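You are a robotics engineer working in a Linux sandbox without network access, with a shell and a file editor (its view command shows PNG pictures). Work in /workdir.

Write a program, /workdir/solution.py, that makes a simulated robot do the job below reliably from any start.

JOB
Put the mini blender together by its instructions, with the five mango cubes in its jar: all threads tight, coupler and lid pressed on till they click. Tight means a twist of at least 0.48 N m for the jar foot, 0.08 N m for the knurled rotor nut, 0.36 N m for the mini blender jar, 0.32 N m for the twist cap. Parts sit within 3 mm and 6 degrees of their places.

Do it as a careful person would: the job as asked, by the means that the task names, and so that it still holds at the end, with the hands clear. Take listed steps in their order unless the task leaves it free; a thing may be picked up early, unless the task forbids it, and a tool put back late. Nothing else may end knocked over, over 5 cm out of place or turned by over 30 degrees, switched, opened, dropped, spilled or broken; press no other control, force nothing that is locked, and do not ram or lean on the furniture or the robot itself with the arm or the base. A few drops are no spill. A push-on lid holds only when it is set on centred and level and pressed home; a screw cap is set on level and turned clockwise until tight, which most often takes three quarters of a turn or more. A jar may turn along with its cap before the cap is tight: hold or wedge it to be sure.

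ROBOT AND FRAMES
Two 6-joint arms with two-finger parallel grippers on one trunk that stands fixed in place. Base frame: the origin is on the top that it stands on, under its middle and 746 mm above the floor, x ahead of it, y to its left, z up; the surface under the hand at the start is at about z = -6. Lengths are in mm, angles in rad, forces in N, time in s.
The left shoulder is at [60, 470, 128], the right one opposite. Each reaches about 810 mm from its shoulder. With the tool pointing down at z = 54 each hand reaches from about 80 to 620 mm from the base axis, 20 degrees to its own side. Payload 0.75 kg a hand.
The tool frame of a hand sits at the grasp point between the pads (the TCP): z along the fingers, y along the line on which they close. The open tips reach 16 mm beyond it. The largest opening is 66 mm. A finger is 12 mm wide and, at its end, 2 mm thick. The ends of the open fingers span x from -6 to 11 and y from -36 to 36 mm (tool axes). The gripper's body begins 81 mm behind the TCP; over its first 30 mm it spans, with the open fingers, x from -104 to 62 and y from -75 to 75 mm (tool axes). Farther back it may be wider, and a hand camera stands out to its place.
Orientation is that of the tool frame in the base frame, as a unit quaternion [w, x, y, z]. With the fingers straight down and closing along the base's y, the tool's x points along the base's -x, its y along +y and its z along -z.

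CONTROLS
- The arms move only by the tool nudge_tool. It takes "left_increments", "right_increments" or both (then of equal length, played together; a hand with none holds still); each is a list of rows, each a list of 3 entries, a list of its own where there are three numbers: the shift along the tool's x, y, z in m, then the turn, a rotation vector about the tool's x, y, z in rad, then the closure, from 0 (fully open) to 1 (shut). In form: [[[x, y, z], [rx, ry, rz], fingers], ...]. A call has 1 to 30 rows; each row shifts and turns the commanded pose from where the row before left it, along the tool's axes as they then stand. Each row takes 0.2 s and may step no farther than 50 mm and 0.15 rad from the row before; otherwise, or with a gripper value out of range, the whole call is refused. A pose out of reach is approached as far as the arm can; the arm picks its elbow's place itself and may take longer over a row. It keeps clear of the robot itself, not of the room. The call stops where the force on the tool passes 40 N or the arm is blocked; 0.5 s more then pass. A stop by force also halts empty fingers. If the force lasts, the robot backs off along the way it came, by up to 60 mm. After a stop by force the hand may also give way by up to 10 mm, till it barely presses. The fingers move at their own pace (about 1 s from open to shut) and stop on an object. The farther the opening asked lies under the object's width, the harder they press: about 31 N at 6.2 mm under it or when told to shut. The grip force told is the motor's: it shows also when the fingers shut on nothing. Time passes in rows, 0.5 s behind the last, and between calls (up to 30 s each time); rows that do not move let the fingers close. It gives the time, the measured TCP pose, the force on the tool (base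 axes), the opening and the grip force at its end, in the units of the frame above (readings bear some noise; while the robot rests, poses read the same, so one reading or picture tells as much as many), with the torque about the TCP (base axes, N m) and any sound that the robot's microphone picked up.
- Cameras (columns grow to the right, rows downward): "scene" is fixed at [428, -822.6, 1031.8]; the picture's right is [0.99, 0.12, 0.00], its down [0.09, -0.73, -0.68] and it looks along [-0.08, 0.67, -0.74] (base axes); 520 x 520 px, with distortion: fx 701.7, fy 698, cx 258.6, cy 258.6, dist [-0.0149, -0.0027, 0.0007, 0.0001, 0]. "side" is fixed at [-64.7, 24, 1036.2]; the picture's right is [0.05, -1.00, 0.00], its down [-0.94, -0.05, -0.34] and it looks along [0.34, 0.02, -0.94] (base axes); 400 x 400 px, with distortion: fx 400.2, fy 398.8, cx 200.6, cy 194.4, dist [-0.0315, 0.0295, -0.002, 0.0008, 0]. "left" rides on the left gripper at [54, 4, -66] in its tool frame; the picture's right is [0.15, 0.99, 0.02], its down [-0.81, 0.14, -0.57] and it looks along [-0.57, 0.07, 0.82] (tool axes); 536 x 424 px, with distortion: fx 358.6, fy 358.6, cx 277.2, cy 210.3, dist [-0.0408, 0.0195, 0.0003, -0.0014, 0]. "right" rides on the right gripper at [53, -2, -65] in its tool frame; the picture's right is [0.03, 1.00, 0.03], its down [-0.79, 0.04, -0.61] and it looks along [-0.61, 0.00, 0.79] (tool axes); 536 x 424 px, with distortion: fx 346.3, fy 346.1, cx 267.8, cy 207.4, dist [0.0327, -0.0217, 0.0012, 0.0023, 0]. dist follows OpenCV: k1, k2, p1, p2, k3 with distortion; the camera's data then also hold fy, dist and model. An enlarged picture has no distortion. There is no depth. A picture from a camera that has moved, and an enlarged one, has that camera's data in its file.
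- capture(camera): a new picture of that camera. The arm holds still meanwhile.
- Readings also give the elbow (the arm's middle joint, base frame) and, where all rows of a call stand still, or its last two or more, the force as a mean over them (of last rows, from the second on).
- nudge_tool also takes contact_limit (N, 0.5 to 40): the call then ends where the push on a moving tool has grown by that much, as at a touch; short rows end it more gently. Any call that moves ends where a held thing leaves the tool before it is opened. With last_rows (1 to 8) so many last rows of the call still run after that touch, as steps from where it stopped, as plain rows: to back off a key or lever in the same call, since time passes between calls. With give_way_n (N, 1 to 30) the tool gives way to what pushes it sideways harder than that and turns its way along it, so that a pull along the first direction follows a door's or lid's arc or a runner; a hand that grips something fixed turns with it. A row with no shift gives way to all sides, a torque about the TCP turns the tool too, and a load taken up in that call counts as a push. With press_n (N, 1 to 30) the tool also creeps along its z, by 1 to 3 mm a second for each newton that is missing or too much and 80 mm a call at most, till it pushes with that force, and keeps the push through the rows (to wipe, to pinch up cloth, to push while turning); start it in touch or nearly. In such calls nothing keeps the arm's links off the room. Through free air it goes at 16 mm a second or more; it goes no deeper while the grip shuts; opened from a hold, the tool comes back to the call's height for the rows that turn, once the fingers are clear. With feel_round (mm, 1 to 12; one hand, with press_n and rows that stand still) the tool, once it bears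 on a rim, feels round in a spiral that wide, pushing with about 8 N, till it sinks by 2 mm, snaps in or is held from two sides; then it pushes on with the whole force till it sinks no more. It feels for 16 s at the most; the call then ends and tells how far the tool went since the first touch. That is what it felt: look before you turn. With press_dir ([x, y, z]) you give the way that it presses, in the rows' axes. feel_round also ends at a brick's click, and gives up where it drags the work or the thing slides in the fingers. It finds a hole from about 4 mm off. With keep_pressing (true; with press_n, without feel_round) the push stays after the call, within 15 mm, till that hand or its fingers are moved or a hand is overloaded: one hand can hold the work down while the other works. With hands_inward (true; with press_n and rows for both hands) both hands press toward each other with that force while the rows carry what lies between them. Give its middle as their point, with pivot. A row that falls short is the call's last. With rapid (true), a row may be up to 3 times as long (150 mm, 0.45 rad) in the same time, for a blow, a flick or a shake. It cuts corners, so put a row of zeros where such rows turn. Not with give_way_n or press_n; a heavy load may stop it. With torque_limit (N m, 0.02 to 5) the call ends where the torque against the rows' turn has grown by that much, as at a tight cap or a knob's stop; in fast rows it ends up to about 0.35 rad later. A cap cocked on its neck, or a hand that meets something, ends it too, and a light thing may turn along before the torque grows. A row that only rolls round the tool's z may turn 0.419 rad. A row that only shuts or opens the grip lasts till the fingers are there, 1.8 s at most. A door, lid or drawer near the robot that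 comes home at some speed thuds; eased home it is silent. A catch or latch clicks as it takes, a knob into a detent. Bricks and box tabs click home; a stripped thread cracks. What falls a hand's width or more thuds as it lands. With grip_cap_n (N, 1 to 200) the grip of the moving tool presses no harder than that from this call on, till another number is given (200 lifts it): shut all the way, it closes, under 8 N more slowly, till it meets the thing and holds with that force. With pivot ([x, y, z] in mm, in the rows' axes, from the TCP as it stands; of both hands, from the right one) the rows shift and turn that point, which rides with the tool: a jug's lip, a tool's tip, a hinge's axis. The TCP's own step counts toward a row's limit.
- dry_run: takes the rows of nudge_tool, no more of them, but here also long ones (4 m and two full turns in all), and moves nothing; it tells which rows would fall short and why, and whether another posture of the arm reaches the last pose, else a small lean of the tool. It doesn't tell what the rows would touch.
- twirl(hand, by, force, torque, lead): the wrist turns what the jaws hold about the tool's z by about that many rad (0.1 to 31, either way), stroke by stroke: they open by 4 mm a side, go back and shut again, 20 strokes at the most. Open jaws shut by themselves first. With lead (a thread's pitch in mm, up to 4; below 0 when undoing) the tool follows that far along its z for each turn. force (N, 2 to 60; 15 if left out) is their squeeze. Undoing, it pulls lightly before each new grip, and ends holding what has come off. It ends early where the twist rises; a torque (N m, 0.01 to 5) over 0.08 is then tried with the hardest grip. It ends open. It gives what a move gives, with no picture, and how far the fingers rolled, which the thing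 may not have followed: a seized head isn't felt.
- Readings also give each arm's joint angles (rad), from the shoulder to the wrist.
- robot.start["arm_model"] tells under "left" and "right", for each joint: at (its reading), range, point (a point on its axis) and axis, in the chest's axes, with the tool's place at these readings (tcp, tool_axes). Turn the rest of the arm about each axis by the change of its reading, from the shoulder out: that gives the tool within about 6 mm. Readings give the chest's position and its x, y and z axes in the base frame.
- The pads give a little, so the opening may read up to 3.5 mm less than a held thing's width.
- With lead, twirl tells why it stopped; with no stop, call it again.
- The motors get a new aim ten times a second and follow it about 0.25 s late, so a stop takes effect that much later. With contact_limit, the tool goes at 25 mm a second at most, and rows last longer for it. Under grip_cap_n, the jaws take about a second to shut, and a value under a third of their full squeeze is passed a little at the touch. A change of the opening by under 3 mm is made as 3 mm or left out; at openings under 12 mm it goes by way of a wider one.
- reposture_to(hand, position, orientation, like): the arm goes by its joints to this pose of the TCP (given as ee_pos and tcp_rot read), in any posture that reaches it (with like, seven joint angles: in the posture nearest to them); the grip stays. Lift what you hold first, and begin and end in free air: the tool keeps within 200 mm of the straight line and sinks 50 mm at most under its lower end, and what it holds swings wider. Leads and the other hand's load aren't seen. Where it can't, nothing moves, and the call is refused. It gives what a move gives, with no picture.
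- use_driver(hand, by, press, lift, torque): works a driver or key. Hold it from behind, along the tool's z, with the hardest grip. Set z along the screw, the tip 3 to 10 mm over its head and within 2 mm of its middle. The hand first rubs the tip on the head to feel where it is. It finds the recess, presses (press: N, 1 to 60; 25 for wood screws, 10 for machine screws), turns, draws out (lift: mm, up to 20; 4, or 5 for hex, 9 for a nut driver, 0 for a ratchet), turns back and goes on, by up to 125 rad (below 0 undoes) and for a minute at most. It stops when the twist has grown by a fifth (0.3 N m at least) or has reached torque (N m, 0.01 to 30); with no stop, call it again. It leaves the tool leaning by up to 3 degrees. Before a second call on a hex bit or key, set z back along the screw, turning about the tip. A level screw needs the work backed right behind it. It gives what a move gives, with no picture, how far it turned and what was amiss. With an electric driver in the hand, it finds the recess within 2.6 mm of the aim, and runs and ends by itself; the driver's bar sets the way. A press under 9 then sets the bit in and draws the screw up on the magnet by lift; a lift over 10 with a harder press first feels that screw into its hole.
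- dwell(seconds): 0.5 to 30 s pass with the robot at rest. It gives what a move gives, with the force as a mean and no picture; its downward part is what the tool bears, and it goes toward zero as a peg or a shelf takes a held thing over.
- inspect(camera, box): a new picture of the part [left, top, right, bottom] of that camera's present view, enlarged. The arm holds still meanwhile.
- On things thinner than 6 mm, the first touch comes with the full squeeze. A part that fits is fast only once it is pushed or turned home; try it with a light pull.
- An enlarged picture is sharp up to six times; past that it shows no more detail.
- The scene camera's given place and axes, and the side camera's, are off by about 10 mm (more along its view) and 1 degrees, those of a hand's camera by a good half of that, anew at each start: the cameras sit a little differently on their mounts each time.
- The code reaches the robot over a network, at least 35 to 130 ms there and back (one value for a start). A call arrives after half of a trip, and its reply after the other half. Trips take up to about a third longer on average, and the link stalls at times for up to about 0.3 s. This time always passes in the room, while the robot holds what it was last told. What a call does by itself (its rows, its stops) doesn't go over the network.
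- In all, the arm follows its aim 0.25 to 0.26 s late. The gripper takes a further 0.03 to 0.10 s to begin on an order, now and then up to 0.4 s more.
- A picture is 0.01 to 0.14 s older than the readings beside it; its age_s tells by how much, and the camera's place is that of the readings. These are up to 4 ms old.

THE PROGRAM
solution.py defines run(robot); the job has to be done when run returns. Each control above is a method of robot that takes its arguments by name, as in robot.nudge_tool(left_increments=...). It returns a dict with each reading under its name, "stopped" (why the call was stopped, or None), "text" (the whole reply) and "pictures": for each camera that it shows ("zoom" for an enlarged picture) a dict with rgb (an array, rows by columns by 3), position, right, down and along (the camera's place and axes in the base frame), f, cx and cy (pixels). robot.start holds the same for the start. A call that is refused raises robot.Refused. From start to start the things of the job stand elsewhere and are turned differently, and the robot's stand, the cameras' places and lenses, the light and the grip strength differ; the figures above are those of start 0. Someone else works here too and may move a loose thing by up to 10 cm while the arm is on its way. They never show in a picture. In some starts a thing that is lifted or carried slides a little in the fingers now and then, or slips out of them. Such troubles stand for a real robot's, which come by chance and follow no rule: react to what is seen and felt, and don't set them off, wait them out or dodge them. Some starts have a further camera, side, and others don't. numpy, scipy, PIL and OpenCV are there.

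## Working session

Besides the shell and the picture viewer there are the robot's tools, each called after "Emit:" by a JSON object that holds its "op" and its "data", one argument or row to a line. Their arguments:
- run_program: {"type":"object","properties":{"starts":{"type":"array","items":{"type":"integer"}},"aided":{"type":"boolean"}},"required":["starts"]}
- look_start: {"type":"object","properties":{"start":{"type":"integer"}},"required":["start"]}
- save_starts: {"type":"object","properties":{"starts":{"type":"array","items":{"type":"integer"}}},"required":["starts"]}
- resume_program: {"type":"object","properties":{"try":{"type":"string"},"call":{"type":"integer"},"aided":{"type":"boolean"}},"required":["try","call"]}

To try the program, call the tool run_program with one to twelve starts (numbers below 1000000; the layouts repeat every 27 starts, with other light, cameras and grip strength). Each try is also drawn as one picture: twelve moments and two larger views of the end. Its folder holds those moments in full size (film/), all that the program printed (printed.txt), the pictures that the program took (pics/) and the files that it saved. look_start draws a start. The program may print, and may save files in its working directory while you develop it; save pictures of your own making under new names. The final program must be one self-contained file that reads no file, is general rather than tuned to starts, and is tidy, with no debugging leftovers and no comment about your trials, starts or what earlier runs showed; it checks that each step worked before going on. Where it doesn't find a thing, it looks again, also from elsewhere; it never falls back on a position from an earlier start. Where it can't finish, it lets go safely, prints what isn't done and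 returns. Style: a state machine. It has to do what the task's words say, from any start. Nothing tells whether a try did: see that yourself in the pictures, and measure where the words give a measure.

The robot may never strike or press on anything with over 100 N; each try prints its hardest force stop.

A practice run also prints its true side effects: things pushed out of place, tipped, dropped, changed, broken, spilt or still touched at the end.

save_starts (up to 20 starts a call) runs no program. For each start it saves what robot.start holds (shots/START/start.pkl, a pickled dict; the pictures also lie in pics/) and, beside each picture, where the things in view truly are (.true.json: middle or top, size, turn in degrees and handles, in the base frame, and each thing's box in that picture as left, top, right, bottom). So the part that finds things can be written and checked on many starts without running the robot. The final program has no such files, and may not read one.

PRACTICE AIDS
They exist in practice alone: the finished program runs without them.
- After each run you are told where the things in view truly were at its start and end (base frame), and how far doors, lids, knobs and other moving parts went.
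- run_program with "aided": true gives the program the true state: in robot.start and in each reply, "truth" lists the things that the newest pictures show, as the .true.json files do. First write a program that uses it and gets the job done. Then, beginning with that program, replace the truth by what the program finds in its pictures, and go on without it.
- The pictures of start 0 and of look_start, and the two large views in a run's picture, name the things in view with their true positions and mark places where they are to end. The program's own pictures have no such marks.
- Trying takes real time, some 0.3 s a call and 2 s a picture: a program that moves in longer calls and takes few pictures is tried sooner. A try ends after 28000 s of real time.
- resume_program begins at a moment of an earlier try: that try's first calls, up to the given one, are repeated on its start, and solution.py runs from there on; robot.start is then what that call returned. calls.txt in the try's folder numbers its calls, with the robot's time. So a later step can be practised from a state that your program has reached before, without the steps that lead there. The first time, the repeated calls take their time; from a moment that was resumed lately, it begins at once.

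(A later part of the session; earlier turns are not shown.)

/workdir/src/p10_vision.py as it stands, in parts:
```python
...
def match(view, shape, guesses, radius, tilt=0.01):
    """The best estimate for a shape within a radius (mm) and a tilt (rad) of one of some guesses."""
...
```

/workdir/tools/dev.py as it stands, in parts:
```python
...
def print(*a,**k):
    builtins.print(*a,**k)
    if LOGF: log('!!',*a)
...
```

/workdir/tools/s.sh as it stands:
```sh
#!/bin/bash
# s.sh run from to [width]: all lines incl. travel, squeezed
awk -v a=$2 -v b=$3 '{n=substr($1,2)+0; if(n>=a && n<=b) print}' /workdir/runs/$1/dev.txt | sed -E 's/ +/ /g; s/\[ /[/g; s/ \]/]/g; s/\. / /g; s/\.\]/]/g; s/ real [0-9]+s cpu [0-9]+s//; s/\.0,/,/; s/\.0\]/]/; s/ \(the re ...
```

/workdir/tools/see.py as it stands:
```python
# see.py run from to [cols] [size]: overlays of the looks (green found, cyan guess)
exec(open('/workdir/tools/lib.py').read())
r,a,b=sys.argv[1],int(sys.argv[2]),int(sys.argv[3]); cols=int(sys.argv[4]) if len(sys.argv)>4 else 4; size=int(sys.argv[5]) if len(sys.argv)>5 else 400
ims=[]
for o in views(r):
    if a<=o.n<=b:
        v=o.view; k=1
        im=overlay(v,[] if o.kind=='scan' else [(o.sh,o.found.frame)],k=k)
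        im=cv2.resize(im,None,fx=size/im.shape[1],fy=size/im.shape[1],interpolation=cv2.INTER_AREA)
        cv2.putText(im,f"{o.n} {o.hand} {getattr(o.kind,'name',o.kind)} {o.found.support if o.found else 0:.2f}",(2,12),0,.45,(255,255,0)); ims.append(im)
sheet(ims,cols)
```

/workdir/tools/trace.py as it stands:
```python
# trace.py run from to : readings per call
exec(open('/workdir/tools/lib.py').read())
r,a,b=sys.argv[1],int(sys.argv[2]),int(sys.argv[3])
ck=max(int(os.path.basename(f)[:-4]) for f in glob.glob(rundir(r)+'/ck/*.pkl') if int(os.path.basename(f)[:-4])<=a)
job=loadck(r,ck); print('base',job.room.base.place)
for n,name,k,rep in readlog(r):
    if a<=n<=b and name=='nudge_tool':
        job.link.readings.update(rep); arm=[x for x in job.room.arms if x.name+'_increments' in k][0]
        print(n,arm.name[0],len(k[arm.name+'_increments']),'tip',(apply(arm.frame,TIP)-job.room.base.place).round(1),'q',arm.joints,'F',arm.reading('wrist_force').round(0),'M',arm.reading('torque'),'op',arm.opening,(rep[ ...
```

Emit:
{"op": "run_program", "data": {
  "starts": [1,2,5,8,11,17,23,30,37,46,51,53],
  "aided": true
}}

```text
start 1: the program ran to its end; ended at 1651 s after 918 calls; force stops 0; side effects: none; picture: runs/052_start1/film.png
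truly, at the start (base frame, mm): mini blender base middle [315.0, 88.0, 43.0], turned 100.0 degrees; four-winged rotor middle [282.0, 394.0, 7.0], turned -156.0 degrees; sealing ring middle [429.0, 393.0, 24.0], turned 77.0 degrees; mango cube middle [279.0, -289.0, 17.0], turned -31.0 degrees; mango cube middle [315.0, 331.0, 9.0], turned 89.0 degrees; mango cube middle [326.0, -282.0, 17.0], turned -90.0 degrees; mango cube middle [280.0, -250.0, 17.0], turned -104.0 degrees; mango cube middle [152.0, -254.0, 5.0], turned 67.0 degrees; drive coupler middle [270.0, 253.0, 7.0], turned 90.0 degrees; jar foot middle [436.0, 268.0, 24.0], turned 10.0 degrees; knurled rotor nut middle [340.0, -232.0, 15.0], turned 108.0 degrees; mini blender jar middle [450.0, -186.0, 63.0], turned 136.0 degrees; mini blender lid middle [294.0, -135.0, 14.0], turned -166.0 degrees; twist cap middle [448.0, -309.0, 12.0], turned 149.0 degrees; small fruit board middle [320.0, -270.0, 3.0], turned 89.0 degrees; blender jar tray middle [366.0, -203.0, 2.0], turned -91.0 degrees
truly, at the end (base frame, mm): mini blender base middle [317.0, 89.0, 43.0], turned 93.0 degrees; four-winged rotor middle [316.0, 88.0, 114.0], turned 74.0 degrees; sealing ring middle [317.0, 89.0, 105.0], turned 67.0 degrees; mango cube middle [337.0, 102.0, 134.0], turned -103.0 degrees; mango cube middle [309.0, 69.0, 136.0], turned 140.0 degrees; mango cube middle [313.0, 110.0, 134.0], turned -97.0 degrees; mango cube middle [304.0, 104.0, 116.0], turned 54.0 degrees; mango cube middle [335.0, 94.0, 116.0], turned -83.0 degrees; drive coupler middle [317.0, 89.0, 87.0], turned -152.0 degrees; jar foot middle [317.0, 89.0, 104.0], turned -151.0 degrees; knurled rotor nut middle [317.0, 89.0, 130.0], turned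 -164.0 degrees; mini blender jar middle [332.0, 77.0, 171.0], turned -37.0 degrees; mini blender lid middle [317.0, 89.0, 241.0], turned -102.0 degrees; twist cap middle [317.0, 89.0, 260.0], turned -151.0 degrees; blender parts tray middle [353.0, 338.0, 9.0], turned -91.0 degrees; small fruit board middle [320.0, -270.0, 3.0], turned 89.0 degrees
lid, pick: stopped in row 5 (right hand): the held thing left the tool; the commanded pose is now the measured one
lid, place: it is not seen over its seat
twist cap, screw: the other hand does not get at the lid
The blender is together.

start 2: the program ran to its end; ended at 1701 s after 996 calls; force stops 0; side effects: none; picture: runs/052_start2/film.png
truly, at the start (base frame, mm): mini blender base middle [383.0, 36.0, 46.0], turned -122.0 degrees; four-winged rotor middle [336.0, 348.0, 10.0], turned 140.0 degrees; sealing ring middle [473.0, 309.0, 28.0], turned 89.0 degrees; mango cube middle [204.0, -379.0, 21.0], turned 5.0 degrees; mango cube middle [327.0, 252.0, 13.0], turned 51.0 degrees; mango cube middle [244.0, -374.0, 21.0], turned -95.0 degrees; mango cube middle [251.0, -333.0, 21.0], turned 21.0 degrees; mango cube middle [308.0, -319.0, 21.0], turned 49.0 degrees; drive coupler middle [302.0, 216.0, 10.0], turned -88.0 degrees; jar foot middle [444.0, 194.0, 27.0], turned -132.0 degrees; knurled rotor nut middle [211.0, -341.0, 18.0], turned -56.0 degrees; mini blender jar middle [357.0, -191.0, 66.0], turned -40.0 degrees; mini blender lid middle [212.0, -224.0, 18.0], turned -12.0 degrees; twist cap middle [406.0, -323.0, 16.0], turned -115.0 degrees; blender jar tray middle [290.0, -271.0, 6.0], turned -75.0 degrees; small fruit board middle [260.0, -344.0, 7.0], turned 105.0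 degrees
truly, at the end (base frame, mm): mini blender base middle [376.0, 43.0, 46.0], turned -137.0 degrees; four-winged rotor middle [375.0, 43.0, 116.0], turned -46.0 degrees; sealing ring middle [376.0, 43.0, 107.0], turned -119.0 degrees; mango cube middle [397.0, 54.0, 141.0], turned 22.0 degrees; mango cube middle [393.0, 30.0, 136.0], turned 56.0 degrees; mango cube middle [374.0, 62.0, 125.0], turned 21.0 degrees; mango cube middle [357.0, 54.0, 136.0], turned -164.0 degrees; mango cube middle [394.0, 51.0, 121.0], turned 52.0 degrees; drive coupler middle [376.0, 43.0, 89.0], turned 41.0 degrees; jar foot middle [376.0, 43.0, 106.0], turned 87.0 degrees; knurled rotor nut middle [376.0, 43.0, 132.0], turned -119.0 degrees; mini blender jar middle [359.0, 50.0, 172.0], turned 156.0 degrees; mini blender lid middle [376.0, 43.0, 241.0], turned -117.0 degrees; twist cap middle [376.0, 43.0, 260.0], turned 27.0 degrees; small fruit board middle [260.0, -344.0, 7.0], turned 105.0 degrees; blender jar tray middle [290.0, -271.0, 6.0], turned -75.0 degrees
mango cube, pick: it is not where it was
solution.py:305: RuntimeWarning: Mean of empty slice.
  self.view, self.frame, self.share = view, frame, shown.mean()
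  ret = ret.dtype.type(ret / rcount)
The blender is together.

start 5: the program ran to its end; ended at 1707 s after 916 calls; force stops 0; side effects: none; picture: runs/052_start5/film.png
truly, at the start (base frame, mm): mini blender base middle [353.0, 67.0, 43.0], turned -34.0 degrees; four-winged rotor middle [258.0, 418.0, 6.0], turned -77.0 degrees; sealing ring middle [405.0, 414.0, 25.0], turned -80.0 degrees; mango cube middle [292.0, 325.0, 9.0], turned 36.0 degrees; mango cube middle [409.0, -270.0, 16.0], turned 19.0 degrees; mango cube middle [367.0, -223.0, 16.0], turned 30.0 degrees; mango cube middle [362.0, -277.0, 16.0], turned 114.0 degrees; mango cube middle [220.0, -314.0, 5.0], turned 29.0 degrees; drive coupler middle [233.0, 288.0, 6.0], turned 5.0 degrees; jar foot middle [428.0, 300.0, 24.0], turned 7.0 degrees; knurled rotor nut middle [427.0, -237.0, 14.0], turned 168.0 degrees; mini blender jar middle [463.0, -123.0, 65.0], turned -178.0 degrees; mini blender lid middle [331.0, -143.0, 14.0], turned 45.0 degrees; twist cap middle [502.0, -247.0, 12.0], turned 164.0 degrees; blender jar tray middle [398.0, -189.0, 1.0], turned -80.0 degrees; small fruit board middle [363.0, -256.0, 2.0], turned -84.0 degrees
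truly, at the end (base frame, mm): mini blender base middle [353.0, 67.0, 43.0], turned -34.0 degrees; four-winged rotor middle [353.0, 66.0, 117.0], turned -136.0 degrees; sealing ring middle [352.0, 66.0, 108.0], turned 92.0 degrees; mango cube middle [375.0, 63.0, 118.0], turned 77.0 degrees; mango cube middle [354.0, 93.0, 145.0], turned 72.0 degrees; mango cube middle [367.0, 80.0, 135.0], turned 134.0 degrees; mango cube middle [337.0, 81.0, 137.0], turned 123.0 degrees; drive coupler middle [353.0, 67.0, 89.0], turned -65.0 degrees; jar foot middle [353.0, 67.0, 107.0], turned 161.0 degrees; knurled rotor nut middle [353.0, 67.0, 134.0], turned 2.0 degrees; mini blender jar middle [371.0, 60.0, 177.0], turned -20.0 degrees; mini blender lid middle [353.0, 67.0, 249.0], turned 176.0 degrees; twist cap middle [353.0, 67.0, 269.0], turned -149.0 degrees; blender parts tray middle [331.0, 348.0, 8.0], turned -84.0 degrees; ripe mango bottle middle [327.0, -587.0, 66.0], turned 1.0 degrees; small fruit board middle [363.0, -256.0, 2.0], turned -84.0 degrees
jar foot, pick: stopped in row 5 (left hand): the held thing left the tool; the commanded pose is now the measured one
jar foot, place: stopped in row 1 (left hand): the held thing left the tool; the commanded pose is now the measured one
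solution.py:305: RuntimeWarning: Mean of empty slice.
  self.view, self.frame, self.share = view, frame, shown.mean()
  ret = ret.dtype.type(ret / rcount)
The blender is together.

start 8: the program ran to its end; ended at 1734 s after 964 calls; force stops 0; side effects: none; picture: runs/052_start8/film.png
truly, at the start (base frame, mm): mini blender base middle [280.0, -47.0, 45.0], turned 68.0 degrees; four-winged rotor middle [242.0, 362.0, 8.0], turned -85.0 degrees; sealing ring middle [387.0, 307.0, 26.0], turned 75.0 degrees; mango cube middle [99.0, -269.0, 19.0], turned -72.0 degrees; mango cube middle [260.0, 268.0, 11.0], turned 70.0 degrees; mango cube middle [145.0, -341.0, 19.0], turned 83.0 degrees; mango cube middle [151.0, -281.0, 19.0], turned 31.0 degrees; mango cube middle [-18.0, -270.0, 7.0], turned -176.0 degrees; drive coupler middle [202.0, 193.0, 8.0], turned 140.0 degrees; jar foot middle [344.0, 186.0, 26.0], turned 44.0 degrees; knurled rotor nut middle [88.0, -332.0, 16.0], turned -165.0 degrees; mini blender jar middle [287.0, -238.0, 66.0], turned -97.0 degrees; mini blender lid middle [143.0, -181.0, 16.0], turned -35.0 degrees; twist cap middle [253.0, -345.0, 14.0], turned -98.0 degrees; green mango bottle middle [157.0, -637.0, 66.0], turned -1.0 degrees; blender parts tray middle [305.0, 264.0, 11.0], turned -102.0 degrees
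truly, at the end (base frame, mm): mini blender base middle [278.0, -48.0, 45.0], turned 63.0 degrees; four-winged rotor middle [278.0, -48.0, 116.0], turned 65.0 degrees; sealing ring middle [278.0, -48.0, 107.0], turned -101.0 degrees; mango cube middle [268.0, -31.0, 118.0], turned -144.0 degrees; mango cube middle [288.0, -66.0, 119.0], turned 24.0 degrees; mango cube middle [295.0, -38.0, 127.0], turned 135.0 degrees; mango cube middle [269.0, -70.0, 133.0], turned -123.0 degrees; mango cube middle [256.0, -47.0, 133.0], turned 135.0 degrees; drive coupler middle [278.0, -48.0, 89.0], turned 46.0 degrees; jar foot middle [278.0, -48.0, 106.0], turned -143.0 degrees; knurled rotor nut middle [278.0, -48.0, 132.0], turned 67.0 degrees; mini blender jar middle [271.0, -31.0, 174.0], turned 112.0 degrees; mini blender lid middle [278.0, -48.0, 245.0], turned 146.0 degrees; twist cap middle [278.0, -48.0, 264.0], turned 48.0 degrees; blender parts tray middle [305.0, 264.0, 11.0], turned -102.0 degrees; blender jar tray middle [193.0, -262.0, 4.0], turned -102.0 degrees
rotor, pick: it is not where it was
lid, pick: stopped in row 5 (right hand): the held thing left the tool; the commanded pose is now the measured one
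solution.py:305: RuntimeWarning: Mean of empty slice.
  self.view, self.frame, self.share = view, frame, shown.mean()
  ret = ret.dtype.type(ret / rcount)
The blender is together.

start 11: the program ran to its end; ended at 2235 s after 1213 calls; force stops 0; side effects: none; picture: runs/052_start11/film.png
truly, at the start (base frame, mm): mini blender base middle [376.0, 7.0, 46.0], turned -118.0 degrees; four-winged rotor middle [280.0, 375.0, 11.0], turned 171.0 degrees; sealing ring middle [435.0, 354.0, 29.0], turned 94.0 degrees; mango cube middle [298.0, -306.0, 21.0], turned -16.0 degrees; mango cube middle [291.0, -267.0, 21.0], turned -113.0 degrees; mango cube middle [343.0, -313.0, 21.0], turned -170.0 degrees; mango cube middle [358.0, -258.0, 21.0], turned -93.0 degrees; mango cube middle [187.0, -239.0, 9.0], turned 138.0 degrees; drive coupler middle [260.0, 211.0, 11.0], turned -175.0 degrees; jar foot middle [429.0, 235.0, 28.0], turned 21.0 degrees; knurled rotor nut middle [324.0, 284.0, 11.0], turned -171.0 degrees; mini blender jar middle [470.0, -173.0, 66.0], turned 111.0 degrees; mini blender lid middle [300.0, -180.0, 18.0], turned -98.0 degrees; twist cap middle [489.0, -271.0, 16.0], turned -45.0 degrees; small fruit board middle [342.0, -287.0, 7.0], turned 96.0 degrees; blender jar tray middle [382.0, -220.0, 6.0], turned -81.0 degrees
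truly, at the end (base frame, mm): mini blender base middle [358.0, 9.0, 46.0], turned -141.0 degrees; four-winged rotor middle [358.0, 8.0, 115.0], turned -129.0 degrees; sealing ring middle [357.0, 9.0, 107.0], turned -136.0 degrees; mango cube middle [353.0, 28.0, 119.0], turned 16.0 degrees; mango cube middle [371.0, 27.0, 133.0], turned -123.0 degrees; mango cube middle [361.0, -11.0, 117.0], turned 122.0 degrees; mango cube middle [373.0, -6.0, 131.0], turned 64.0 degrees; mango cube middle [378.0, 7.0, 118.0], turned 76.0 degrees; drive coupler middle [358.0, 9.0, 89.0], turned -77.0 degrees; jar foot middle [358.0, 9.0, 106.0], turned 127.0 degrees; knurled rotor nut middle [358.0, 9.0, 131.0], turned -12.0 degrees; mini blender jar middle [357.0, -10.0, 171.0], turned -94.0 degrees; mini blender lid middle [358.0, 9.0, 240.0], turned 48.0 degrees; twist cap middle [358.0, 9.0, 258.0], turned 31.0 degrees; small fruit board middle [342.0, -287.0, 7.0], turned 96.0 degrees; blender parts tray middle [360.0, 295.0, 13.0], turned -88.0 degrees
rotor, place: the hand met something
rotor nut, regrip: the hand met something
solution.py:305: RuntimeWarning: Mean of empty slice.
  self.view, self.frame, self.share = view, frame, shown.mean()
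  ret = ret.dtype.type(ret / rcount)
The blender is together.

start 17: the program ran to its end; ended at 1688 s after 906 calls; force stops 0; side effects: none; picture: runs/052_start17/film.png
truly, at the start (base frame, mm): mini blender base middle [355.0, 78.0, 39.0], turned 76.0 degrees; four-winged rotor middle [254.0, 406.0, 3.0], turned -76.0 degrees; sealing ring middle [401.0, 427.0, 23.0], turned -83.0 degrees; mango cube middle [304.0, -283.0, 13.0], turned -107.0 degrees; mango cube middle [276.0, -246.0, 13.0], turned 49.0 degrees; mango cube middle [284.0, 336.0, 6.0], turned -73.0 degrees; mango cube middle [349.0, -272.0, 13.0], turned 37.0 degrees; mango cube middle [214.0, -263.0, 2.0], turned 136.0 degrees; drive coupler middle [249.0, 283.0, 3.0], turned 43.0 degrees; jar foot middle [403.0, 316.0, 20.0], turned -85.0 degrees; knurled rotor nut middle [352.0, -213.0, 11.0], turned 145.0 degrees; mini blender jar middle [471.0, -127.0, 60.0], turned -28.0 degrees; mini blender lid middle [314.0, -122.0, 11.0], turned -47.0 degrees; twist cap middle [490.0, -243.0, 9.0], turned -81.0 degrees; blender jar tray middle [387.0, -180.0, -1.0], turned -83.0 degrees; small fruit board middle [349.0, -247.0, -1.0], turned 97.0 degrees
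truly, at the end (base frame, mm): mini blender base middle [348.0, 79.0, 39.0], turned 67.0 degrees; four-winged rotor middle [347.0, 78.0, 110.0], turned 26.0 degrees; sealing ring middle [347.0, 79.0, 101.0], turned 85.0 degrees; mango cube middle [348.0, 100.0, 133.0], turned -46.0 degrees; mango cube middle [330.0, 88.0, 113.0], turned -120.0 degrees; mango cube middle [365.0, 68.0, 111.0], turned -163.0 degrees; mango cube middle [366.0, 86.0, 128.0], turned 28.0 degrees; mango cube middle [353.0, 98.0, 111.0], turned -163.0 degrees; drive coupler middle [348.0, 79.0, 83.0], turned -30.0 degrees; jar foot middle [348.0, 79.0, 100.0], turned -139.0 degrees; knurled rotor nut middle [348.0, 79.0, 126.0], turned 171.0 degrees; mini blender jar middle [334.0, 91.0, 167.0], turned 140.0 degrees; mini blender lid middle [348.0, 79.0, 237.0], turned 24.0 degrees; twist cap middle [348.0, 79.0, 256.0], turned -154.0 degrees; ripe mango bottle middle [315.0, -570.0, 62.0], turned -29.0 degrees; blender parts tray middle [330.0, 357.0, 6.0], turned -83.0 degrees
twist cap, place: the hand met something
The blender is together.

start 23: the program ran to its end; ended at 1912 s after 1085 calls; force stops 1, the hardest at 47 N; side effects: none; picture: runs/052_start23/film.png
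truly, at the start (base frame, mm): mini blender base middle [379.0, 25.0, 47.0], turned -20.0 degrees; four-winged rotor middle [352.0, 334.0, 10.0], turned -26.0 degrees; sealing ring middle [467.0, 309.0, 28.0], turned 80.0 degrees; mango cube middle [353.0, -287.0, 20.0], turned 66.0 degrees; mango cube middle [301.0, -288.0, 20.0], turned -49.0 degrees; mango cube middle [359.0, 247.0, 13.0], turned -150.0 degrees; mango cube middle [299.0, -332.0, 20.0], turned -94.0 degrees; mango cube middle [138.0, -322.0, 9.0], turned -142.0 degrees; drive coupler middle [291.0, 193.0, 10.0], turned 67.0 degrees; jar foot middle [440.0, 191.0, 28.0], turned 64.0 degrees; knurled rotor nut middle [355.0, -330.0, 18.0], turned 108.0 degrees; mini blender jar middle [411.0, -213.0, 68.0], turned -78.0 degrees; mini blender lid middle [287.0, -179.0, 18.0], turned 145.0 degrees; twist cap middle [419.0, -326.0, 16.0], turned -138.0 degrees; blender jar tray middle [338.0, -261.0, 5.0], turned -95.0 degrees; small fruit board middle [286.0, -308.0, 6.0], turned -88.0 degrees
truly, at the end (base frame, mm): mini blender base middle [367.0, 21.0, 47.0], turned -33.0 degrees; four-winged rotor middle [367.0, 20.0, 120.0], turned 65.0 degrees; sealing ring middle [366.0, 21.0, 111.0], turned -131.0 degrees; mango cube middle [388.0, 25.0, 124.0], turned 30.0 degrees; mango cube middle [356.0, 39.0, 123.0], turned 44.0 degrees; mango cube middle [378.0, 4.0, 138.0], turned -147.0 degrees; mango cube middle [378.0, 41.0, 139.0], turned -114.0 degrees; mango cube middle [138.0, -322.0, 9.0], turned -142.0 degrees; drive coupler middle [367.0, 21.0, 92.0], turned 148.0 degrees; jar foot middle [367.0, 21.0, 110.0], turned -165.0 degrees; knurled rotor nut middle [367.0, 21.0, 136.0],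 turned -1.0 degrees; mini blender jar middle [367.0, 40.0, 178.0], turned 90.0 degrees; mini blender lid middle [287.0, -179.0, 18.0], turned 145.0 degrees; twist cap middle [419.0, -326.0, 16.0], turned -138.0 degrees; small fruit board middle [286.0, -308.0, 6.0], turned -88.0 degrees; green mango bottle middle [305.0, -622.0, 77.0], turned 13.0 degrees
coupler, pick: it is not where it was
coupler, lower: it does not go in
rotor nut, regrip: the hand met something
mango cube, pick: stopped in row 5 (right hand): the force on the tool passed its limit at 47 N (the readings are from after the stop); the commanded pose is now the measured one
mango cube, pick: the fingers missed it
mango cube, pick: the hand met something
mango cube, pick: the fingers missed it
mango cube, pick: it is not where it was
mango cube, pick: the fingers missed it
mango cube, pick: the fingers missed it
mango cube, pick: the fingers missed it
mango cube, pick: the fingers missed it
mango cube, pick: it is not where it was
Not done: mango cube, lid, twist cap

start 30: the program ran to its end; ended at 1632 s after 912 calls; force stops 0; side effects: none; picture: runs/052_start30/film.png
truly, at the start (base frame, mm): mini blender base middle [307.0, -11.0, 47.0], turned -145.0 degrees; four-winged rotor middle [330.0, 305.0, 10.0], turned -21.0 degrees; sealing ring middle [460.0, 300.0, 28.0], turned -99.0 degrees; mango cube middle [208.0, -372.0, 20.0], turned 134.0 degrees; mango cube middle [213.0, -319.0, 20.0], turned -100.0 degrees; mango cube middle [250.0, -325.0, 20.0], turned 141.0 degrees; mango cube middle [346.0, 231.0, 13.0], turned 60.0 degrees; mango cube middle [134.0, -294.0, 9.0], turned -112.0 degrees; drive coupler middle [277.0, 179.0, 10.0], turned -81.0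 degrees; jar foot middle [444.0, 186.0, 28.0], turned -114.0 degrees; knurled rotor nut middle [268.0, -368.0, 18.0], turned 135.0 degrees; mini blender jar middle [414.0, -249.0, 68.0], turned -54.0 degrees; mini blender lid middle [253.0, -226.0, 18.0], turned 175.0 degrees; twist cap middle [410.0, -371.0, 16.0], turned 161.0 degrees; blender parts tray middle [381.0, 252.0, 12.0], turned -95.0 degrees; blender jar tray middle [319.0, -279.0, 5.0], turned -95.0 degrees
truly, at the end (base frame, mm): mini blender base middle [305.0, -8.0, 47.0], turned -151.0 degrees; four-winged rotor middle [305.0, -8.0, 119.0], turned 82.0 degrees; sealing ring middle [305.0, -8.0, 110.0], turned 70.0 degrees; mango cube middle [330.0, -10.0, 138.0], turned -53.0 degrees; mango cube middle [283.0, -4.0, 140.0], turned -92.0 degrees; mango cube middle [324.0, 2.0, 121.0], turned -139.0 degrees; mango cube middle [320.0, -23.0, 122.0], turned 54.0 degrees; mango cube middle [302.0, 12.0, 135.0], turned -99.0 degrees; drive coupler middle [305.0, -8.0, 92.0], turned 58.0 degrees; jar foot middle [305.0, -8.0, 109.0], turned 158.0 degrees; knurled rotor nut middle [305.0, -8.0, 135.0], turned -15.0 degrees; mini blender jar middle [288.0, -16.0, 177.0], turned -156.0 degrees; mini blender lid middle [305.0, -8.0, 248.0], turned 58.0 degrees; twist cap middle [305.0, -8.0, 267.0], turned -138.0 degrees; small fruit board middle [259.0, -349.0, 6.0], turned 84.0 degrees; blender jar tray middle [319.0, -279.0, 5.0], turned -95.0 degrees
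solution.py:305: RuntimeWarning: Mean of empty slice.
  self.view, self.frame, self.share = view, frame, shown.mean()
  ret = ret.dtype.type(ret / rcount)
The blender is together.

start 37: the program ran to its end; ended at 1705 s after 949 calls; force stops 0; side effects: none; picture: runs/052_start37/film.png
truly, at the start (base frame, mm): mini blender base middle [380.0, 32.0, 45.0], turned -165.0 degrees; four-winged rotor middle [284.0, 363.0, 9.0], turned -84.0 degrees; sealing ring middle [432.0, 362.0, 26.0], turned -82.0 degrees; mango cube middle [262.0, -304.0, 20.0], turned -110.0 degrees; mango cube middle [251.0, -269.0, 20.0], turned 28.0 degrees; mango cube middle [312.0, -313.0, 20.0], turned -131.0 degrees; mango cube middle [324.0, -256.0, 20.0], turned -167.0 degrees; mango cube middle [173.0, -247.0, 8.0], turned 171.0 degrees; drive coupler middle [280.0, 253.0, 9.0], turned 127.0 degrees; jar foot middle [409.0, 235.0, 26.0], turned 165.0 degrees; knurled rotor nut middle [307.0, 277.0, 10.0], turned 174.0 degrees; mini blender jar middle [448.0, -170.0, 65.0], turned -91.0 degrees; mini blender lid middle [290.0, -156.0, 17.0], turned -109.0 degrees; twist cap middle [428.0, -301.0, 15.0], turned -48.0 degrees; blender jar tray middle [358.0, -227.0, 5.0], turned -88.0 degrees; small fruit board middle [303.0, -288.0, 6.0], turned 91.0 degrees
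truly, at the end (base frame, mm): mini blender base middle [406.0, 49.0, 45.0], turned 155.0 degrees; four-winged rotor middle [407.0, 49.0, 114.0], turned 32.0 degrees; sealing ring middle [406.0, 49.0, 106.0], turned 70.0 degrees; mango cube middle [423.0, 63.0, 132.0], turned 5.0 degrees; mango cube middle [424.0, 41.0, 115.0], turned -110.0 degrees; mango cube middle [422.0, 32.0, 135.0], turned 138.0 degrees; mango cube middle [388.0, 53.0, 116.0], turned 62.0 degrees; mango cube middle [410.0, 67.0, 116.0], turned -157.0 degrees; drive coupler middle [406.0, 49.0, 88.0], turned 55.0 degrees; jar foot middle [406.0, 49.0, 105.0], turned -104.0 degrees; knurled rotor nut middle [406.0, 49.0, 130.0], turned -72.0 degrees; mini blender jar middle [410.0, 67.0, 170.0], turned 79.0 degrees; mini blender lid middle [406.0, 49.0, 239.0], turned 163.0 degrees; twist cap middle [406.0, 49.0, 257.0], turned 22.0 degrees; small fruit board middle [303.0, -288.0, 6.0], turned 91.0 degrees; blender parts tray middle [359.0, 311.0, 11.0], turned -94.0 degrees
The blender is together.

start 46: the program ran to its end; ended at 1751 s after 996 calls; force stops 0; side effects: none; picture: runs/052_start46/film.png
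truly, at the start (base frame, mm): mini blender base middle [393.0, 46.0, 47.0], turned 123.0 degrees; four-winged rotor middle [336.0, 414.0, 11.0], turned 150.0 degrees; sealing ring middle [460.0, 376.0, 29.0], turned -96.0 degrees; mango cube middle [239.0, -301.0, 22.0], turned 112.0 degrees; mango cube middle [250.0, -258.0, 22.0], turned -62.0 degrees; mango cube middle [297.0, -300.0, 22.0], turned -113.0 degrees; mango cube middle [298.0, -265.0, 22.0], turned 91.0 degrees; mango cube middle [163.0, -280.0, 10.0], turned -149.0 degrees; drive coupler middle [295.0, 253.0, 11.0], turned -41.0 degrees; jar foot middle [444.0, 249.0, 28.0], turned 98.0 degrees; knurled rotor nut middle [313.0, 317.0, 12.0], turned 168.0 degrees; mini blender jar middle [411.0, -195.0, 68.0], turned 116.0 degrees; mini blender lid middle [299.0, -146.0, 19.0], turned -135.0 degrees; twist cap middle [409.0, -309.0, 17.0], turned 5.0 degrees; blender jar tray middle [352.0, -226.0, 7.0], turned -100.0 degrees; small fruit board middle [293.0, -277.0, 8.0], turned 80.0 degrees
truly, at the end (base frame, mm): mini blender base middle [398.0, 56.0, 47.0], turned 111.0 degrees; four-winged rotor middle [397.0, 56.0, 118.0], turned -122.0 degrees; sealing ring middle [397.0, 56.0, 109.0], turned 53.0 degrees; mango cube middle [417.0, 59.0, 120.0], turned 103.0 degrees; mango cube middle [402.0, 82.0, 170.0], turned -26.0 degrees; mango cube middle [409.0, 81.0, 152.0], turned -117.0 degrees; mango cube middle [415.0, 70.0, 136.0], turned 43.0 degrees; mango cube middle [395.0, 75.0, 129.0], turned -16.0 degrees; drive coupler middle [398.0, 56.0, 91.0], turned 57.0 degrees; jar foot middle [398.0, 56.0, 108.0], turned -159.0 degrees; knurled rotor nut middle [398.0, 56.0, 134.0],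 turned -163.0 degrees; mini blender jar middle [403.0, 38.0, 175.0], turned -74.0 degrees; mini blender lid middle [398.0, 56.0, 244.0], turned -40.0 degrees; twist cap middle [398.0, 56.0, 263.0], turned 112.0 degrees; blender parts tray middle [383.0, 332.0, 13.0], turned -98.0 degrees; small fruit board middle [293.0, -277.0, 8.0], turned 80.0 degrees
coupler, lower: it does not go in
rotor nut, regrip: the hand met something
mango cube, pick: it is not where it was
lid, lower: it does not go in
solution.py:305: RuntimeWarning: Mean of empty slice.
  self.view, self.frame, self.share = view, frame, shown.mean()
  ret = ret.dtype.type(ret / rcount)
The blender is together.

start 51: the program ran to its end; ended at 1746 s after 923 calls; force stops 0; side effects: none; picture: runs/052_start51/film.png
truly, at the start (base frame, mm): mini blender base middle [356.0, 20.0, 47.0], turned 53.0 degrees; four-winged rotor middle [268.0, 392.0, 10.0], turned -107.0 degrees; sealing ring middle [427.0, 373.0, 29.0], turned 84.0 degrees; mango cube middle [273.0, -300.0, 20.0], turned 92.0 degrees; mango cube middle [272.0, 300.0, 13.0], turned -132.0 degrees; mango cube middle [320.0, -320.0, 20.0], turned 114.0 degrees; mango cube middle [315.0, -264.0, 20.0], turned -151.0 degrees; mango cube middle [165.0, -270.0, 9.0], turned 180.0 degrees; drive coupler middle [263.0, 223.0, 10.0], turned -163.0 degrees; jar foot middle [432.0, 263.0, 28.0], turned -129.0 degrees; knurled rotor nut middle [283.0, -251.0, 17.0], turned 131.0 degrees; mini blender jar middle [428.0, -180.0, 68.0], turned -61.0 degrees; mini blender lid middle [286.0, -165.0, 17.0], turned -102.0 degrees; twist cap middle [456.0, -290.0, 15.0], turned -175.0 degrees; blender jar tray middle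 [358.0, -224.0, 4.0], turned -89.0 degrees; small fruit board middle [313.0, -287.0, 5.0], turned 91.0 degrees
truly, at the end (base frame, mm): mini blender base middle [353.0, 20.0, 47.0], turned 51.0 degrees; four-winged rotor middle [353.0, 21.0, 120.0], turned -163.0 degrees; sealing ring middle [353.0, 20.0, 111.0], turned -120.0 degrees; mango cube middle [372.0, 31.0, 140.0], turned 144.0 degrees; mango cube middle [347.0, 0.0, 122.0], turned -179.0 degrees; mango cube middle [372.0, 7.0, 123.0], turned -105.0 degrees; mango cube middle [349.0, 42.0, 144.0], turned -107.0 degrees; mango cube middle [361.0, 39.0, 122.0], turned 171.0 degrees; drive coupler middle [353.0, 20.0, 93.0], turned 123.0 degrees; jar foot middle [353.0, 20.0, 111.0], turned -20.0 degrees; knurled rotor nut middle [353.0, 20.0, 137.0], turned 122.0 degrees; mini blender jar middle [366.0, 5.0, 180.0], turned -50.0 degrees; mini blender lid middle [353.0, 20.0, 252.0], turned 178.0 degrees; twist cap middle [353.0, 20.0, 272.0], turned -147.0 degrees; blender parts tray middle [347.0, 317.0, 12.0], turned -91.0 degrees; small fruit board middle [314.0, -287.0, 5.0], turned 91.0 degrees
coupler, pick: the fingers missed it
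rotor nut, place: the hand met something
The blender is together.

start 53: the program ran to its end; ended at 1624 s after 923 calls; force stops 0; side effects: none; picture: runs/052_start53/film.png
truly, at the start (base frame, mm): mini blender base middle [326.0, 58.0, 42.0], turned -136.0 degrees; four-winged rotor middle [337.0, 414.0, 6.0], turned 177.0 degrees; sealing ring middle [465.0, 374.0, 25.0], turned 92.0 degrees; mango cube middle [339.0, -241.0, 17.0], turned 96.0 degrees; mango cube middle [318.0, -287.0, 17.0], turned 116.0 degrees; mango cube middle [269.0, -241.0, 17.0], turned 159.0 degrees; mango cube middle [258.0, -295.0, 17.0], turned 37.0 degrees; mango cube middle [137.0, -268.0, 5.0], turned 41.0 degrees; drive coupler middle [258.0, 271.0, 6.0], turned 10.0 degrees; jar foot middle [433.0, 280.0, 23.0], turned -117.0 degrees; knurled rotor nut middle [323.0, 296.0, 7.0], turned -31.0 degrees; mini blender jar middle [416.0, -177.0, 63.0], turned -42.0 degrees; mini blender lid middle [265.0, -166.0, 14.0], turned -80.0 degrees; twist cap middle [410.0, -283.0, 12.0], turned 166.0 degrees; blender jar tray middle [328.0, -217.0, 2.0], turned -94.0 degrees; small fruit board middle [276.0, -279.0, 3.0], turned -88.0 degrees
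truly, at the end (base frame, mm): mini blender base middle [321.0, 57.0, 42.0], turned -143.0 degrees; four-winged rotor middle [320.0, 57.0, 112.0], turned -102.0 degrees; sealing ring middle [320.0, 57.0, 104.0], turned -105.0 degrees; mango cube middle [333.0, 40.0, 116.0], turned 2.0 degrees; mango cube middle [327.0, 78.0, 130.0], turned 159.0 degrees; mango cube middle [338.0, 79.0, 149.0], turned 140.0 degrees; mango cube middle [307.0, 73.0, 115.0], turned 109.0 degrees; mango cube middle [339.0, 66.0, 115.0], turned 32.0 degrees; drive coupler middle [321.0, 57.0, 86.0], turned 123.0 degrees; jar foot middle [321.0, 57.0, 103.0], turned 26.0 degrees; knurled rotor nut middle [321.0, 57.0, 128.0], turned 25.0 degrees; mini blender jar middle [309.0, 72.0, 170.0], turned 129.0 degrees; mini blender lid middle [321.0, 57.0, 239.0], turned -166.0 degrees; twist cap middle [321.0, 57.0, 258.0], turned 130.0 degrees; blender parts tray middle [381.0, 329.0, 9.0], turned -99.0 degrees; small fruit board middle [276.0, -279.0, 3.0], turned -88.0 degrees
rotor nut, lower: it does not go in
twist cap, lower: it does not go in
The blender is together.
```

```bash
cd /workdir; grep -n "!!" runs/052_start23/dev.txt | cut -c1-90; n=$(grep "mango cube, pick: stopped" runs/052_start23/dev.txt | sed -E 's/\[([0-9]+)\].*/\1/'); tools/s.sh 052_start23 $((n-22)) $((n+45)) 170; python3 tools/trace.py 052_start23 $((n-8)) $((n+2)) | cut -c1-200
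```

```text
84:[76] !! coupler, pick: it is not where it was
121:[121] !! coupler, lower: it does not go in
277:[396] !! rotor nut, regrip: the hand met something
525:[900] !! mango cube, pick: stopped in row 5 (right hand): the force on the tool passed
544:[930] !! mango cube, pick: the fingers missed it
559:[947] !! mango cube, pick: the hand met something
575:[969] !! mango cube, pick: the fingers missed it
590:[982] !! mango cube, pick: it is not where it was
606:[1000] !! mango cube, pick: the fingers missed it
622:[1024] !! mango cube, pick: the fingers missed it
638:[1043] !! mango cube, pick: the fingers missed it
654:[1070] !! mango cube, pick: the fingers missed it
669:[1082] !! mango cube, pick: it is not where it was
673:[1085] !! Not done: mango cube, lid, twist cap
[879] measure mango cube rel [-3.3 4.6 26.9] tilt [-11.9 18.5] | moved [0.3 -0.2 -0.4] own [0 -0.1 -0.1](0.81) -- other [-2.4 -5.4 3.1](0.81) [1 -0.3 -0.2](0.73) TRUE [-2
[885] == mango cube:go_on sim 1488s
[885] == mango cube:find sim 1488s
[885] face right [571.78 -200.55 24.1] 170.8 [0.05 -1] [0.2 0 0 0.15]
[885] travel right [529.37 -193.85 119.91] level 0 spare 4 15
[888] unseen right mango cube 0.25
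[888] face right [571.78 -200.55 24.1] 170.8 [0.05 1] [0.2 0 0 0.3]
[888] travel right [534.79 -249.93 139.08] level 160 spare 4 26
[890] face right [556.47 -204.77 31.54] 170.8 [0.05 0] [-0 0 0 0.15]
[890] travel right [525.65 -214.69 131.42] level 0 spare 1 12
[892] located mango cube at [552.4 -208.6 15.1] off [199.4 79.4 5.3]
[892] == mango cube:pick sim 1505s
[892] plan mango cube right lean -0.6 merit -2.5
[892] face left [367.68 21.58 255.1] 320 [0.5 0] [-0 0 0 0.15]
[892] travel left [230.31 202.78 412.56] level 0 spare 4 11
[894] seat at [367.2 25.3 -0.1] off [0.2 4.3 1.1] 0.69
[894] travel right [536.58 -219.74 58.71] level 400 spare -1 49
[897] take mango cube at [545.8 -207.2 14.7] off [192.8 80.8 5] 0.5
[900] !! mango cube, pick: stopped in row 5 (right hand): the force on the tool passed its limit at 47 N
[900] == mango cube:recover sim 1525s
[903] == mango cube:find sim 1530s
[903] face right [552.4 -208.58 31.63] 170.8 [0.05 -1] [0.1 0 0 0]
[903] travel right [529.03 -201.59 107.38] level 120 spare 2 21
[906] face right [557.46 -210.89 28.32] 170.8 [0.05 1] [0.1 0 0 0.15]
[906] travel right [536.05 -243.97 125.64] level 0 spare 1 23
[908] unseen right mango cube 0.45
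[908] face right [557.46 -210.89 28.32] 170.8 [0.05 0] [-0 0 0 0.15]
[908] travel right [526.54 -220.48 128.2] level 0 spare 4 12
[910] located mango cube at [548.5 -206.7 34.1] off [194.5 81.3 -5.6]
[910] == mango cube:pick sim 1548s
[910] plan mango cube right lean -0.4 merit -1.12
[910] face left [367.23 25.27 255.1] 280 [0.8 0] [-0 -0.4 -0.3 0]
[910] travel left [340.37 202.1 314.94] level 0 spare 71 15
[912] seat at [367.1 23.5 -0.1] off [0.1 2.5 1.1] 0.68
[912] travel right [536.71 -205.76 76.93] level 120 spare 4 29
[914] take mango cube at [544 -205.1 33.9] off [190 82.9 -5.8] 0.63
[930] gripped 0.0 20.7 [3.3 -0.3 -5.4] [1.6 -7.6 -6.3]
[930] !! mango cube, pick: the fingers missed it
[930] == mango cube:recover sim 1579s
[933] == mango cube:find sim 1585s
[933] face right [548.45 -206.7 50.7] 170.8 [0.05 -1] [-0 0 0 0]
[933] travel right [531.78 -196.22 127.81] level 120 spare 3 38
[936] face right [548.99 -202.61 49.3] 170.8 [0.05 1] [0.1 0 0 0]
[936] travel right [533.39 -225.33 123.96] level 0 spare 2 23
[938] located mango cube at [544.9 -202.4 36.8] off [190.9 85.6 -2.9]
[938] == mango cube:pick sim 1600s
[938] plan mango cube right lean -0.3 merit -1.37
[938] face left [367.13 23.51 255.1] 350 [0.3 0] [0.2 0 0 0]
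[938] travel left [238.71 192.94 402.3] level 0 spare 71 15
[940] seat at [368.1 24 -0.1] off [1.1 3 1.1] 0.63
[940] travel right [537.07 -198.92 79.17] level 120 spare 3 14
[942] take mango cube at [545.5 -202.5 36.6] off [191.5 85.5 -3.2] 0.46
base [367.68  21.58  -0.13]
893 l 14 tip [-137.2  179.7  413.2] q [-1.02 -1.67  1.06  0.    1.66 -0.06] F [ 2. -2. -1.] M [-0.07  0.06 -0.09] op 66.0 
895 r 30 tip [ 154.4 -242.5  296.4] q [ 0.44 -1.07  0.76  0.11  1.46  2.13] F [13.  6.  7.] M [-0.17  0.16  0.  ] op 34.8 
896 r 20 tip [ 168.9 -240.    62.8] q [ 0.43 -1.03  1.57  0.26  0.46  2.76] F [ 0. -0.  7.] M [-0.04  0.23  0.02] op 34.6 
898 r 2 tip [ 166.8 -238.    55.1] q [ 0.44 -1.02  1.58  0.26  0.44  2.76] F [-2. -1.  7.] M [ 0.04 -0.33 -0.13] op 34.6 
899 r 2 tip [ 165.7 -236.8   53.2] q [ 0.44 -1.02  1.58  0.26  0.44  2.76] F [-4. -2.  8.] M [-0.06 -0.07 -0.03] op 34.6 
900 r 7 tip [ 165.4 -228.6   50.5] q [ 0.45 -1.01  1.57  0.28  0.44  2.75] F [-2.  0.  3.] M [-0.08 -0.2  -0.16] op 34.3 and): the force on the tool passed 
901 r 4 tip [ 165.2 -228.6   50.4] q [ 0.45 -1.01  1.57  0.29  0.44  2.74] F [-1. -0.  2.] M [-0.11 -0.01 -0.05] op 34.6 
902 r 5 tip [ 165.2 -228.6   50.4] q [ 0.45 -1.01  1.57  0.29  0.44  2.74] F [-2. -0.  3.] M [-0.13  0.02 -0.05] op 34.6 
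```

```bash
cd /workdir && grep "hint mango" runs/052_start23/dev.txt | head -20; python3 tools/see.py 052_start23 886 897 4 380; echo; for r in runs/05[12]_*; do grep -h "hint" $r/dev.txt; done | python3 -c "
import sys,re,collections,numpy as np
D=collections.defaultdict(lambda:([],[]))
for l in sys.stdin:
    m=re.match(r'\[\d+\] hint ([a-z ]+) ([\d.]+) ([\d.]+) at .* off \[(.*)\]',l)
    if m: D[m[1]][int(np.linalg.norm(np.array(m[4].split(),float)[:2])>15)].append(float(m[3]))
for k,(t,f) in D.items(): print(k,'true',sorted(t)[:8],len(t),'false',sorted(f)[-8:],len(f))
"
```

```text
[45] hint mango cube 0.99 0.88 at [ 356.2 -286.9    8.3] off [ 3.2  0.1 -1.4]
[46] hint mango cube 0.98 0.76 at [ 304.2 -286.8    6.7] off [ 3.2  1.2 -3.1]
[48] hint mango cube 0.87 0.76 at [ 302.6 -331.7    9.2] off [ 3.6  0.3 -0.6]
[50] hint mango cube 0.48 0.5 at [ 574.4 -199.7    5.1] off [221.4  87.3  -4.7]
[51] hint mango cube 0.39 0.55 at [ 571.8 -200.6    7.5] off [218.8  86.4  -2.2]
[55] hint mango cube 0.99 0.7 at [357.4 249.6   3.3] off [-1.6  2.6  0.5]

mango cube true [0.55, 0.62, 0.62, 0.63, 0.64, 0.64, 0.64, 0.65] 124 false [0.53, 0.53, 0.53, 0.54, 0.54, 0.55, 0.55, 0.55] 100
jar true [0.6, 0.61, 0.62, 0.65, 0.65, 0.65, 0.65, 0.67] 24 false [0.41, 0.42] 2
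twist cap true [0.0, 0.0, 0.0, 0.0, 0.0, 0.0, 0.0, 0.0] 40 false [0.43, 0.43, 0.44, 0.45, 0.45, 0.46, 0.48, 0.51] 171
lid true [0.8, 0.81, 0.82, 0.82, 0.85, 0.85, 0.85, 0.85] 26 false [0.0, 0.0, 0.0, 0.0, 0.0, 0.0, 0.0, 0.0] 9
coupler true [0.88, 0.89, 0.89, 0.9, 0.9, 0.91, 0.91, 0.92] 27 false [0.0, 0.0, 0.56, 0.58] 4
sealing ring true [0.67, 0.72, 0.73, 0.74, 0.77, 0.77, 0.77, 0.78] 24 false [] 0
rotor nut true [0.75, 0.75, 0.76, 0.79, 0.81, 0.83, 0.83, 0.84] 24 false [0.0, 0.0, 0.0, 0.55, 0.55, 0.57, 0.6, 0.63] 45
jar foot true [0.71, 0.71, 0.71, 0.71, 0.72, 0.73, 0.73, 0.73] 26 false [] 0
rotor true [0.84, 0.86, 0.87, 0.88, 0.88, 0.89, 0.89, 0.9] 27 false [0.0, 0.0, 0.0, 0.0, 0.0, 0.0, 0.56, 0.61] 43
```

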